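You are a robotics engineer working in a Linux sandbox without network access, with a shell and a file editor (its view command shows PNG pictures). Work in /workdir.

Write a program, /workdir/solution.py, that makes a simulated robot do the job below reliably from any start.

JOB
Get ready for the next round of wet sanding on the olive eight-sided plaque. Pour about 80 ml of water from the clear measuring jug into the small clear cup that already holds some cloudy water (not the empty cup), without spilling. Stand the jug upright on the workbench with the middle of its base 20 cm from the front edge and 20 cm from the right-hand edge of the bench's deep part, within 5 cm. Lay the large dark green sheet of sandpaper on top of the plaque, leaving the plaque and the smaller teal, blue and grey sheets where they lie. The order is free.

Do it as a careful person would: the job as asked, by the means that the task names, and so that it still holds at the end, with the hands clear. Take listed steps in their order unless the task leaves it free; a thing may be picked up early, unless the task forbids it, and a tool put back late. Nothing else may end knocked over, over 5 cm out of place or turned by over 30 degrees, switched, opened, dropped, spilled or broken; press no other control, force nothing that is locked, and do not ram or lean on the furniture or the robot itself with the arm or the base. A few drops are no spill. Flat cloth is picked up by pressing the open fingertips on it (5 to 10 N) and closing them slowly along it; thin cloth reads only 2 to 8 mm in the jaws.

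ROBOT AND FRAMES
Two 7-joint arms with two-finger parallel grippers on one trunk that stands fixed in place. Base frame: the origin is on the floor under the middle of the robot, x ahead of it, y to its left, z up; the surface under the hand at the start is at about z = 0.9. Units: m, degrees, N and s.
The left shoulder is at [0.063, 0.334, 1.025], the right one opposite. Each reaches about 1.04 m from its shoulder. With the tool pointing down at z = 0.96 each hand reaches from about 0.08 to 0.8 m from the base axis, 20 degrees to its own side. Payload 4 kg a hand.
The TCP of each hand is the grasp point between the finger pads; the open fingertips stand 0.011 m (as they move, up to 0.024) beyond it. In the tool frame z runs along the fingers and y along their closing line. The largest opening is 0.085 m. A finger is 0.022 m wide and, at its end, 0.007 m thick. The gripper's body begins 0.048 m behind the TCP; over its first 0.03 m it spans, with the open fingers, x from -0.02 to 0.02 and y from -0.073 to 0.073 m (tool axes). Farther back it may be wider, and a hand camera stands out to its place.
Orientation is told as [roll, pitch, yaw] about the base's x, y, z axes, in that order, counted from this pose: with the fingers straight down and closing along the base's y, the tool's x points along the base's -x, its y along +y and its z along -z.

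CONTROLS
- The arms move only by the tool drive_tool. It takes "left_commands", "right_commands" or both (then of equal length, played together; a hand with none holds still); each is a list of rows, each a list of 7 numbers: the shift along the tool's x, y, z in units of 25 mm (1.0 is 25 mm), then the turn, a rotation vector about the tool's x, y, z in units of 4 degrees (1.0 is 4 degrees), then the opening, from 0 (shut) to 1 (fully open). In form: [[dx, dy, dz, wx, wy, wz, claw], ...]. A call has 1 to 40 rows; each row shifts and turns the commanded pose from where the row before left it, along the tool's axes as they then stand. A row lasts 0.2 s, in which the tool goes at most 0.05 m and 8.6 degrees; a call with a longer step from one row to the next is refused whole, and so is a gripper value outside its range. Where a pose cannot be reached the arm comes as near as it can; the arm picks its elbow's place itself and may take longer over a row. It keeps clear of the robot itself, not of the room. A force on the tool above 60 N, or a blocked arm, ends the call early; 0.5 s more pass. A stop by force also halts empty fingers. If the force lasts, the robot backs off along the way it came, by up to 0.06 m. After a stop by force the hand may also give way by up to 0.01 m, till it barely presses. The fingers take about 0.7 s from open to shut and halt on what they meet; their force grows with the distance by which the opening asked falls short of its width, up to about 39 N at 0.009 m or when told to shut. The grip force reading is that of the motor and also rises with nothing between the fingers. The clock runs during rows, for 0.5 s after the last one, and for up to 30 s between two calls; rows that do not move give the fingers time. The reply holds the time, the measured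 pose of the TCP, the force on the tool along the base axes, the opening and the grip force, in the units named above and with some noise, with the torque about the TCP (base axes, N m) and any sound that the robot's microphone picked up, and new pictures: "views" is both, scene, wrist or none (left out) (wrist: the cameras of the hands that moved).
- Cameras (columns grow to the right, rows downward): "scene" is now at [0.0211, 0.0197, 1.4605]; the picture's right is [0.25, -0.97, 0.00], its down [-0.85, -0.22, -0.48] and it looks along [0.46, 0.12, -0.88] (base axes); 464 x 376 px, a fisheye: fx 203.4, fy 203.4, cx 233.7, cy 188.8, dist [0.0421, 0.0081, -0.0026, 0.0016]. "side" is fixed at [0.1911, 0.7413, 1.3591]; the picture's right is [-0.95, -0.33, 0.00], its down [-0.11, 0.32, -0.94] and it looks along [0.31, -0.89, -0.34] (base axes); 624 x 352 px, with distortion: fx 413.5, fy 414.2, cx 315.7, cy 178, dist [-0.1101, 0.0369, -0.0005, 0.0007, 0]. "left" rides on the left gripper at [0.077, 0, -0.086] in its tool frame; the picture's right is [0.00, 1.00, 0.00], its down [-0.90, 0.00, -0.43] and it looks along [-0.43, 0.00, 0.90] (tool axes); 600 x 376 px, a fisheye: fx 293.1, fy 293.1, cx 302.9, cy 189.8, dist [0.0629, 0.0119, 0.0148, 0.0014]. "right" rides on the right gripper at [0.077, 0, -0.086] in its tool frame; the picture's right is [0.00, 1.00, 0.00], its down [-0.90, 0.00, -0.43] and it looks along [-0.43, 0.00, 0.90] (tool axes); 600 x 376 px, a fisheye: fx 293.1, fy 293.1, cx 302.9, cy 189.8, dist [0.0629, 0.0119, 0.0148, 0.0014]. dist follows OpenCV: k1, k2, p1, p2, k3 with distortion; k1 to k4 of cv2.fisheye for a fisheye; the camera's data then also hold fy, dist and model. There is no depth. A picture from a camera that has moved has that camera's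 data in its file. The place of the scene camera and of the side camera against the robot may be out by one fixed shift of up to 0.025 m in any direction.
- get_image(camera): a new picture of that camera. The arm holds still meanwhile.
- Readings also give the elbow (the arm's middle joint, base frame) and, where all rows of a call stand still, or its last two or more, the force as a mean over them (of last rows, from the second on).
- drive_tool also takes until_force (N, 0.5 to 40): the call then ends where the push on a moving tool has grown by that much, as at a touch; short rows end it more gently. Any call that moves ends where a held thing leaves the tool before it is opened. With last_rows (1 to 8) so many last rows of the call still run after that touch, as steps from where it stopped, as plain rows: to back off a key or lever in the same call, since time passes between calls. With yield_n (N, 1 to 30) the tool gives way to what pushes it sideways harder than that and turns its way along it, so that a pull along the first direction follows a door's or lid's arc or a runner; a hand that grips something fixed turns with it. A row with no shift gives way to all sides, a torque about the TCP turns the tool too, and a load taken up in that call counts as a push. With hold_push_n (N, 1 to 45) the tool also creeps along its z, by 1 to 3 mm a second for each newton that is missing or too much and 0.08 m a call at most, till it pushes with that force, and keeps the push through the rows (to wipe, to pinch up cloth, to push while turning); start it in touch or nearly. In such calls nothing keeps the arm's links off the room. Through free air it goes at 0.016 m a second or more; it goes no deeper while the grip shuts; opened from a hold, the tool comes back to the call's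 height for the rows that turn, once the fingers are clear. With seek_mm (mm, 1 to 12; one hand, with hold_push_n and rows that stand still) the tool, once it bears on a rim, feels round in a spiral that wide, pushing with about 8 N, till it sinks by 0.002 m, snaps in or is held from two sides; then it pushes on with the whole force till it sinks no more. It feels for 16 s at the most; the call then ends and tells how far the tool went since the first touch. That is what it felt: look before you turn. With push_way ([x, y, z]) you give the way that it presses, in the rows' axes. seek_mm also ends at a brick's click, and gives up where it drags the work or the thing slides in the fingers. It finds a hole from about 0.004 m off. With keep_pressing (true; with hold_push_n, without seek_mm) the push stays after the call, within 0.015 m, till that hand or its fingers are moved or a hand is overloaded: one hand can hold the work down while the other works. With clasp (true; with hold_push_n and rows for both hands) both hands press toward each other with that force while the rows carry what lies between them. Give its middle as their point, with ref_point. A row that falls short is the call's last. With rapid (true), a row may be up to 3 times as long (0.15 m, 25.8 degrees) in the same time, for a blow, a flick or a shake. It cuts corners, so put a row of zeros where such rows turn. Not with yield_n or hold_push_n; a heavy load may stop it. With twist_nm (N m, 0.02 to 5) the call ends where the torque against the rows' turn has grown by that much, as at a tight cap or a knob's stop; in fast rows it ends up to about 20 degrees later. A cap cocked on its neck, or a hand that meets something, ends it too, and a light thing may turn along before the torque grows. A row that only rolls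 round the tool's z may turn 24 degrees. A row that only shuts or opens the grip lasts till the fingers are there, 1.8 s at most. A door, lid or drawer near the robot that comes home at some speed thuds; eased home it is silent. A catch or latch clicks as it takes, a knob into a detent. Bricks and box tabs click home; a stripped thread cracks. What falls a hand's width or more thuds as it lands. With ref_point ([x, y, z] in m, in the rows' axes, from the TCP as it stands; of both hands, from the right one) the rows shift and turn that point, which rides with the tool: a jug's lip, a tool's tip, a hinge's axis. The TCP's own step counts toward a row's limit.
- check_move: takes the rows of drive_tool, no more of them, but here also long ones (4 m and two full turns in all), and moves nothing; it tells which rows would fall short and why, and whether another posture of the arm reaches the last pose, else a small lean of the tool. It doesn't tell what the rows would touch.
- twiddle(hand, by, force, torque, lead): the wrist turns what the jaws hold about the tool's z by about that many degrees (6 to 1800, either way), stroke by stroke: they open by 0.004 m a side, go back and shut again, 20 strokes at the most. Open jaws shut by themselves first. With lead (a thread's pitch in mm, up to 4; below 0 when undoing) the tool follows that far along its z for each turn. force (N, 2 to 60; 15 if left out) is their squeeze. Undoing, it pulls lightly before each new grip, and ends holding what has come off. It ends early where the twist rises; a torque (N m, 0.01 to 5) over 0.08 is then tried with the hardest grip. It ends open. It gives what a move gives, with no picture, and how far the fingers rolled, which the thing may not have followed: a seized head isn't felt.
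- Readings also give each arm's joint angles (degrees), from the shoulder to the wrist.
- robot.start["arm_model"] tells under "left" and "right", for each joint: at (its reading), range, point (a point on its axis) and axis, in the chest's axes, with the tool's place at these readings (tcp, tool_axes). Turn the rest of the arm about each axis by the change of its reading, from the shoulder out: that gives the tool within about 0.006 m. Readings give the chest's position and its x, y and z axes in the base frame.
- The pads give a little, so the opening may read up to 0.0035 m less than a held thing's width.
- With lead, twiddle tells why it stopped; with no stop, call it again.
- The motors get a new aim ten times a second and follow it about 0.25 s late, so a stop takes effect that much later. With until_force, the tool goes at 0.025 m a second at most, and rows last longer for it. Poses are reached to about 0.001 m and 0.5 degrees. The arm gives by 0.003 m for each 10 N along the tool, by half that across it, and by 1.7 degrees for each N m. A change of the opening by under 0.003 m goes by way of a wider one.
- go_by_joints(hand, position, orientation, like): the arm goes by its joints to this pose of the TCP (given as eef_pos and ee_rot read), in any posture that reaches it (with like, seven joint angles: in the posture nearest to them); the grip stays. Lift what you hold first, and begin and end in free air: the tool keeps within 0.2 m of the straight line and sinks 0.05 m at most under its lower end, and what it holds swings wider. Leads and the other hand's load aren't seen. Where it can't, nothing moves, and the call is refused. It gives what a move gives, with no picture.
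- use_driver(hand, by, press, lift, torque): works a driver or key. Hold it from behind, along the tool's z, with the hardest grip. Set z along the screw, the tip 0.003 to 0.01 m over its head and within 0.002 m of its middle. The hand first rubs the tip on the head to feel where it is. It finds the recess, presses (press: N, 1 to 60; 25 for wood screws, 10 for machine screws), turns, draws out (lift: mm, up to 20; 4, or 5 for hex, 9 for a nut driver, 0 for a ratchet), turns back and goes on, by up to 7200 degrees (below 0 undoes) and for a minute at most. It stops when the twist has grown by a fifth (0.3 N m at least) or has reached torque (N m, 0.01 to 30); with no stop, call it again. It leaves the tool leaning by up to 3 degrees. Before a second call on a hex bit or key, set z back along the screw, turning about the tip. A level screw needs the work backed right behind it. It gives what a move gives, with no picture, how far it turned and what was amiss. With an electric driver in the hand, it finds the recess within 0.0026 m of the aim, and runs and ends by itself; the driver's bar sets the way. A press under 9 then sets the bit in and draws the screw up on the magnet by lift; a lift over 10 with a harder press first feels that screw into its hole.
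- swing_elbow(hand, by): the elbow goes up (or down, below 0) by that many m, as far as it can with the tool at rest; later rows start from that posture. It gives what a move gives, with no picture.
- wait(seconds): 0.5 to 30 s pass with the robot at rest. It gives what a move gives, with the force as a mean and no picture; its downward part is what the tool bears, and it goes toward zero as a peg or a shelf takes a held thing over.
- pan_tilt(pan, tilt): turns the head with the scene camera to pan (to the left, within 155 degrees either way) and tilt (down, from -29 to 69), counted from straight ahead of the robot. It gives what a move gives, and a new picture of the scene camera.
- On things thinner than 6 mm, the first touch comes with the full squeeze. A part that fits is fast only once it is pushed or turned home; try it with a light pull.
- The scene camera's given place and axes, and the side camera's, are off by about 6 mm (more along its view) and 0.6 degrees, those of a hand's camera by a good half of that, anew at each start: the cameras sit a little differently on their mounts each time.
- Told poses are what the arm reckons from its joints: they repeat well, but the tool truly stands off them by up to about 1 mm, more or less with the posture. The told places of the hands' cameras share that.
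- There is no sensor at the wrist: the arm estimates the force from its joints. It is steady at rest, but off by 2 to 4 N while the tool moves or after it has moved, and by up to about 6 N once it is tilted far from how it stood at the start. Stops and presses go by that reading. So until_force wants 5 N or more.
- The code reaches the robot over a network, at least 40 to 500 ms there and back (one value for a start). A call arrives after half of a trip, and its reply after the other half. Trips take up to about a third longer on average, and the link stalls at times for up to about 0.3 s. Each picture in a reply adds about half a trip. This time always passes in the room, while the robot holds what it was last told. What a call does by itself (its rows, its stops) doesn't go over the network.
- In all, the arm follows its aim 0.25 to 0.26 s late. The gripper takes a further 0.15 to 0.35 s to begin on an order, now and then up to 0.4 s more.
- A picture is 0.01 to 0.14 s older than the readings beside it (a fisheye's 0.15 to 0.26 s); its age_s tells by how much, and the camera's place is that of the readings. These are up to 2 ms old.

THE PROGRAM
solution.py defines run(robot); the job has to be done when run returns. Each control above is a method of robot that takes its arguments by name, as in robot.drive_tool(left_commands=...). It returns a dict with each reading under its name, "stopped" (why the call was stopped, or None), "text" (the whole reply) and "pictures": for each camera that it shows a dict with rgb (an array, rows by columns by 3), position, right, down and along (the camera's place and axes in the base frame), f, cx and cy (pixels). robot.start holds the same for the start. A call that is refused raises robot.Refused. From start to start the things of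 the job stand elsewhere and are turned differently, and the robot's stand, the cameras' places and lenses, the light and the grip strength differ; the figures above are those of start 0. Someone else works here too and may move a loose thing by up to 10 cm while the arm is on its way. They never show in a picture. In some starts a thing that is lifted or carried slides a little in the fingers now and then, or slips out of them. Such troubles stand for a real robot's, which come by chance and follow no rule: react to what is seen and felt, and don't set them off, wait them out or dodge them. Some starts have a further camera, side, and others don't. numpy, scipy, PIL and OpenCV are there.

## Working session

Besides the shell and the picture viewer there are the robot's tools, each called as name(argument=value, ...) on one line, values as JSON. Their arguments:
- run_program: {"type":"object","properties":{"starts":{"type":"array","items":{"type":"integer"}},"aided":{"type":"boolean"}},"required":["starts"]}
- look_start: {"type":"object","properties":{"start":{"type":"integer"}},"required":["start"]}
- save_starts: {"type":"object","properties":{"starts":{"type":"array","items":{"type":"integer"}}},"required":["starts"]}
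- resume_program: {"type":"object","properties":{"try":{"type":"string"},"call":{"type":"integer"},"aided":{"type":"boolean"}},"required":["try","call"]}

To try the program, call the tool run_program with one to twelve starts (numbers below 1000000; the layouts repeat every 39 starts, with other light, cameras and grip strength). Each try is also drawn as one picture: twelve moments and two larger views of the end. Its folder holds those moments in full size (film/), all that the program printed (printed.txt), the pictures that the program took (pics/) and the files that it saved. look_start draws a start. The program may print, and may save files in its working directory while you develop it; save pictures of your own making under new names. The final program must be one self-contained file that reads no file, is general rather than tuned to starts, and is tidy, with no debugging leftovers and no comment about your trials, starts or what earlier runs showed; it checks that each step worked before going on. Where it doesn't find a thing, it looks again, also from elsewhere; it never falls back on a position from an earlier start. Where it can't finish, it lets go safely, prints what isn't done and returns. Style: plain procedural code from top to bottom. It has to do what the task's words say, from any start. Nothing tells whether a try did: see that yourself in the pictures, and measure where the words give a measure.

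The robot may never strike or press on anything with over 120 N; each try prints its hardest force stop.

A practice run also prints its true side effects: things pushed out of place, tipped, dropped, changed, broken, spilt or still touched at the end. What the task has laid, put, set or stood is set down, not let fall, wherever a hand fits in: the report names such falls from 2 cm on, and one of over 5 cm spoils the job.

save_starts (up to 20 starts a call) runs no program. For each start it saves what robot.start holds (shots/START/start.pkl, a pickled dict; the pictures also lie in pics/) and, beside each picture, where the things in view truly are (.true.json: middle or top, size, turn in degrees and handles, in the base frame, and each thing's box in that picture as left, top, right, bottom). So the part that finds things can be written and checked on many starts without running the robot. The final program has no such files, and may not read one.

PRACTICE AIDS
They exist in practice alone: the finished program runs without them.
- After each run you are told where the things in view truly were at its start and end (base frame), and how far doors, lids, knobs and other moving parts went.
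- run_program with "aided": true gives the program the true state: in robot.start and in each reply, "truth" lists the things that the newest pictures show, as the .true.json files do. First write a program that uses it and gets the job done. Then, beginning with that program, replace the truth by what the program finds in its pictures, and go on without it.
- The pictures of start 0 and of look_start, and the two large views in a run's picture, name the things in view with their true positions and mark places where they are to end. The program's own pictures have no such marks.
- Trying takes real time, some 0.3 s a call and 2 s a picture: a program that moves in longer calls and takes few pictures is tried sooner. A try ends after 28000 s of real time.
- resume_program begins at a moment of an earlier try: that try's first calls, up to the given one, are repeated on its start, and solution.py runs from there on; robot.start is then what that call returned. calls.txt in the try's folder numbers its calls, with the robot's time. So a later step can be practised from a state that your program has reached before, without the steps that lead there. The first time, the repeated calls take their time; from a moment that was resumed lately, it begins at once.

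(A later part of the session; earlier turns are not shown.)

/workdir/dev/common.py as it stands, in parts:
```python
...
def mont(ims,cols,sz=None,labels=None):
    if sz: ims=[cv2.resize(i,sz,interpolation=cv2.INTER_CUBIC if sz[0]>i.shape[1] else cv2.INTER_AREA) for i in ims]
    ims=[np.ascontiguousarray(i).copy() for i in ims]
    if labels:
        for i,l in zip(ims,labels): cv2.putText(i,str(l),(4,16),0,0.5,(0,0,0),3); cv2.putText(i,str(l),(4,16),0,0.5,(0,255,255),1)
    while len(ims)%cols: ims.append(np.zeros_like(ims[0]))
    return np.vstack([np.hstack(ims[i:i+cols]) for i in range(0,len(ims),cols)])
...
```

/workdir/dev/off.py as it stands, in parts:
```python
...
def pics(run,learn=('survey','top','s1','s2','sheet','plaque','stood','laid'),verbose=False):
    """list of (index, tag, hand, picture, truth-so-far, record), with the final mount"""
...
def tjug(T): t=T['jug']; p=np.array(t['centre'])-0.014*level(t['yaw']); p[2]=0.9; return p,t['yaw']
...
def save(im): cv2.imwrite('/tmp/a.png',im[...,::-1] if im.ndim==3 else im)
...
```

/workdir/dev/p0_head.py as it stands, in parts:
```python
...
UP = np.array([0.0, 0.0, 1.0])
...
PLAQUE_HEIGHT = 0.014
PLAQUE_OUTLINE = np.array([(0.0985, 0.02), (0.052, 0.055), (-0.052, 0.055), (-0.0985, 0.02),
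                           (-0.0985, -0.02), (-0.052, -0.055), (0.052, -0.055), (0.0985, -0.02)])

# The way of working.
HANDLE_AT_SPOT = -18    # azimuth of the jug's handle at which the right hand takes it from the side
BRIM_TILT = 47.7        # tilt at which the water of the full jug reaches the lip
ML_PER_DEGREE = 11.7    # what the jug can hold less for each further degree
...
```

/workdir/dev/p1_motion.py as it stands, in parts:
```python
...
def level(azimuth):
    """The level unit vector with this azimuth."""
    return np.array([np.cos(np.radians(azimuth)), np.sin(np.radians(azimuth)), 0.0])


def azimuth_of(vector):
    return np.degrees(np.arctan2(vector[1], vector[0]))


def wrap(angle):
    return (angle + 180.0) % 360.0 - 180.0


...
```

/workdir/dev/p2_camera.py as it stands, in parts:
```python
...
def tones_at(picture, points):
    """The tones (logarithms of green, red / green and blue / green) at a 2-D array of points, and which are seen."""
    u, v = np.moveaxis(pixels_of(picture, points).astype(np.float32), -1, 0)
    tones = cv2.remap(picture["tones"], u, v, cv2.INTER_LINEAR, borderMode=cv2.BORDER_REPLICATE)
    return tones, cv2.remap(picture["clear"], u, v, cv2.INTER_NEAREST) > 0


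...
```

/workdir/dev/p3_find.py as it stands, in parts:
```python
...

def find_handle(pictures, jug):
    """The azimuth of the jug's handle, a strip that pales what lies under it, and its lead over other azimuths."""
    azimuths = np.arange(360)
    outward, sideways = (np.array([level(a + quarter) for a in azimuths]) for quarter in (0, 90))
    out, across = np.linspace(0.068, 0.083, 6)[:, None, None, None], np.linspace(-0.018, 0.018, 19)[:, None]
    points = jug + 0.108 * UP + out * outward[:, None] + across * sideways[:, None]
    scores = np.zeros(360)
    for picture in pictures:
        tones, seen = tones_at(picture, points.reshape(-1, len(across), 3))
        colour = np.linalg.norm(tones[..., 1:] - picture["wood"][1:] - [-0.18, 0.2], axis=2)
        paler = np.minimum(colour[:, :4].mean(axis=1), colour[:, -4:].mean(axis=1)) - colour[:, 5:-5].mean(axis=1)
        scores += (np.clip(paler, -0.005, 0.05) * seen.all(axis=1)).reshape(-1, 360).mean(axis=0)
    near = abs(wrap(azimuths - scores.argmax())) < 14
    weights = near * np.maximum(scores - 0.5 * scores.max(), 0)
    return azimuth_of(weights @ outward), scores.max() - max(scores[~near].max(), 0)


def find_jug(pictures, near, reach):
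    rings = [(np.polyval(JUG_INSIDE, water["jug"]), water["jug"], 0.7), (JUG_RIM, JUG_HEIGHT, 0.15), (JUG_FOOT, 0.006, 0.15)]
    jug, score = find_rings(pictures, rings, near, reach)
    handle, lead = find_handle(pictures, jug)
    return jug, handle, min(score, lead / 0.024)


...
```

View /tmp/a.png

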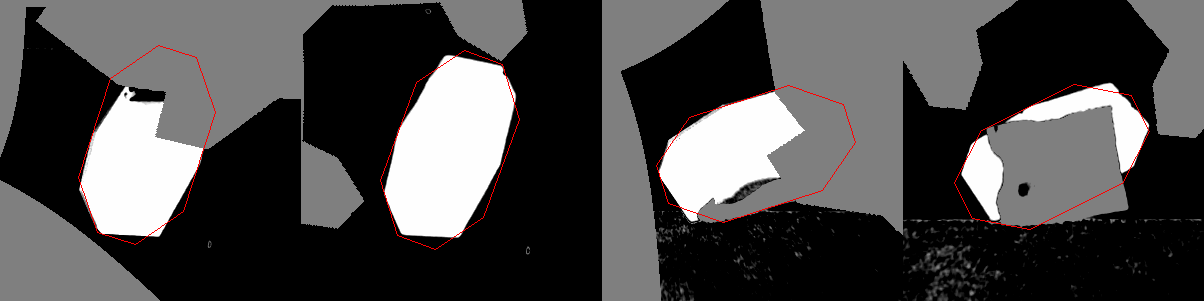

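```bash
cd /workdir; python3 - <<'E'
s=open('dev/p0_head.py').read()
a=s.index('PLAQUE_OUTLINE'); b=s.index('\n\n# The way')
s=s[:a]+'''PLAQUE_OUTLINE = np.array([(0.092, 0.03), (0.045, 0.051), (-0.045, 0.051), (-0.092, 0.03),
                           (-0.092, -0.03), (-0.045, -0.051), (0.045, -0.051), (0.092, -0.03)])'''+s[b:]
open('dev/p0_head.py','w').write(s)
E
cat > /tmp/w.py <<'E'
exec(open('/workdir/dev/off.py').read())
A=[];B=[];C=[]
for run in ('010','006_start37','006_start30'):
  for i,tag,h,p,T,r in pics(run):
    if tag=='top':
        j,y=tjug(T); o=np.arange(0.1,-0.1,-0.0007)[:,None,None]; a=np.arange(-0.03,0.03,0.0007)[None,:,None]
        t,seen=tones_at(p,j+0.108*UP+o*level(y)+a*level(y+90)); t=t-p['wood']
        A.append(np.hstack([np.uint8(np.clip(128+t[...,k]*m,0,255)) for k,m in((0,250),(1,1200),(2,-1000))]))
save(mont(A,6))
E
python3 /tmp/w.py
```

```text
(no output)
```

View /tmp/a.png

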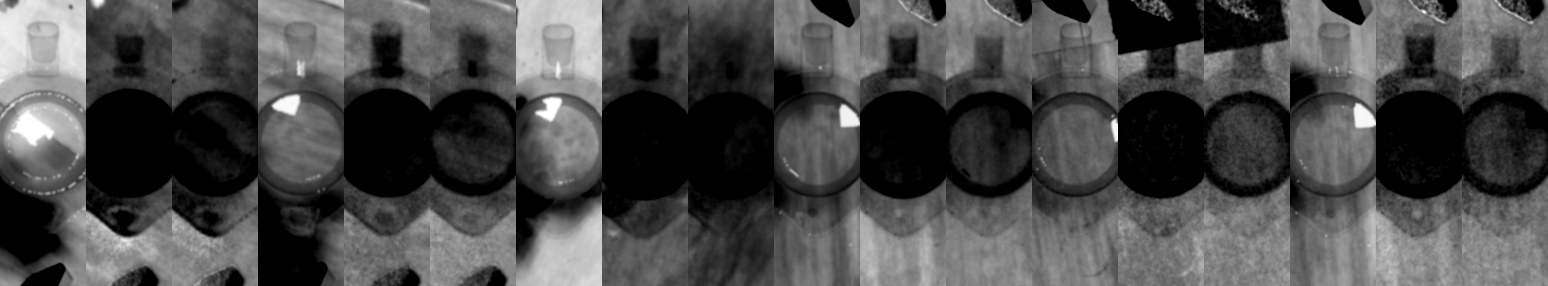

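```bash
cd /workdir; python3 - <<'E'
s=open('dev/p3_find.py').read()
a=s.index('def find_handle'); b=s.index('def find_jug')
s=s[:a]+'''def find_handle(pictures, jug):
    """The azimuth of the jug's handle and its lead over other azimuths.

    Handle and spout both pale what lies under them, on opposite sides; the handle reaches farther out.
    """
    azimuths = np.arange(360)
    outward, sideways = (np.array([level(a + quarter) for a in azimuths]) for quarter in (0, 90))
    out, across = np.linspace(0.058, 0.079, 8)[:, None, None, None], np.linspace(-0.018, 0.018, 19)[:, None]
    points = jug + 0.108 * UP + out * outward[:, None] + across * sideways[:, None]
    scores = np.zeros(360)
    for picture in pictures:
        tones, seen = tones_at(picture, points.reshape(-1, len(across), 3))
        colour = abs(tones[..., 1] - picture["wood"][1] + 0.17)
        flanks = [np.where(seen[:, side].all(axis=1), colour[:, side].mean(axis=1), 0.17) for side in (slice(3), slice(-3, None))]
        paler = np.clip(np.minimum(*flanks) - colour[:, 5:-5].mean(axis=1), -0.005, 0.06) * seen[:, 5:-5].all(axis=1)
        inner, outer = paler.reshape(2, 4, 360).mean(axis=1)
        scores += 2 * np.minimum(outer, 2 * inner + 0.01) + inner + np.roll(inner, 180)
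    near = abs(wrap(azimuths - scores.argmax())) < 14
    weights = near * np.maximum(scores - 0.5 * scores.max(), 0)
    return azimuth_of(weights @ outward), scores.max() - max(scores[~near].max(), 0)


'''+s[b:]
s=s.replace('lead / 0.024','lead / 0.05')
open('dev/p3_find.py','w').write(s)
E
cat > /tmp/w.py <<'E'
exec(open('/workdir/dev/off.py').read())
for run in ('010','006_start37','006_start30','006_start32'):
  P=pics(run); sv=[x for x in P if x[1] in('survey','s1','s2')]; j,y=tjug(sv[-1][4]); a,l=find_handle([x[3] for x in sv],j); print(run,'survey',round(wrap(a-y)),round(l,3),end=' | ')
  for i,tag,h,p,T,r in P:
    if tag in('top','stood','prerim'):
        j,y=tjug(T); a,l=find_handle([p],j); print(tag,round(wrap(a-y),1),round(l,3),end=' | ')
  print()
E
python3 /tmp/w.py
```

```text
010 survey -4 0.142 | top 0.7 0.035 | prerim -0.7 0.084 | top -0.1 0.1 | stood -0.3 0.106 | 
006_start37 survey 124 0.056 | top 0.4 0.044 | prerim -0.1 0.036 | top 0.2 0.049 | stood -4.8 0.02 | 
006_start30 survey 1 0.063 | top -179.3 0.002 | prerim -0.8 0.049 | top 0.5 0.065 | stood 0.8 0.093 | 
006_start32 survey -4 0.035 | top 0.3 0.053 | prerim -0.8 0.065 | top 0.3 0.039 | 
```

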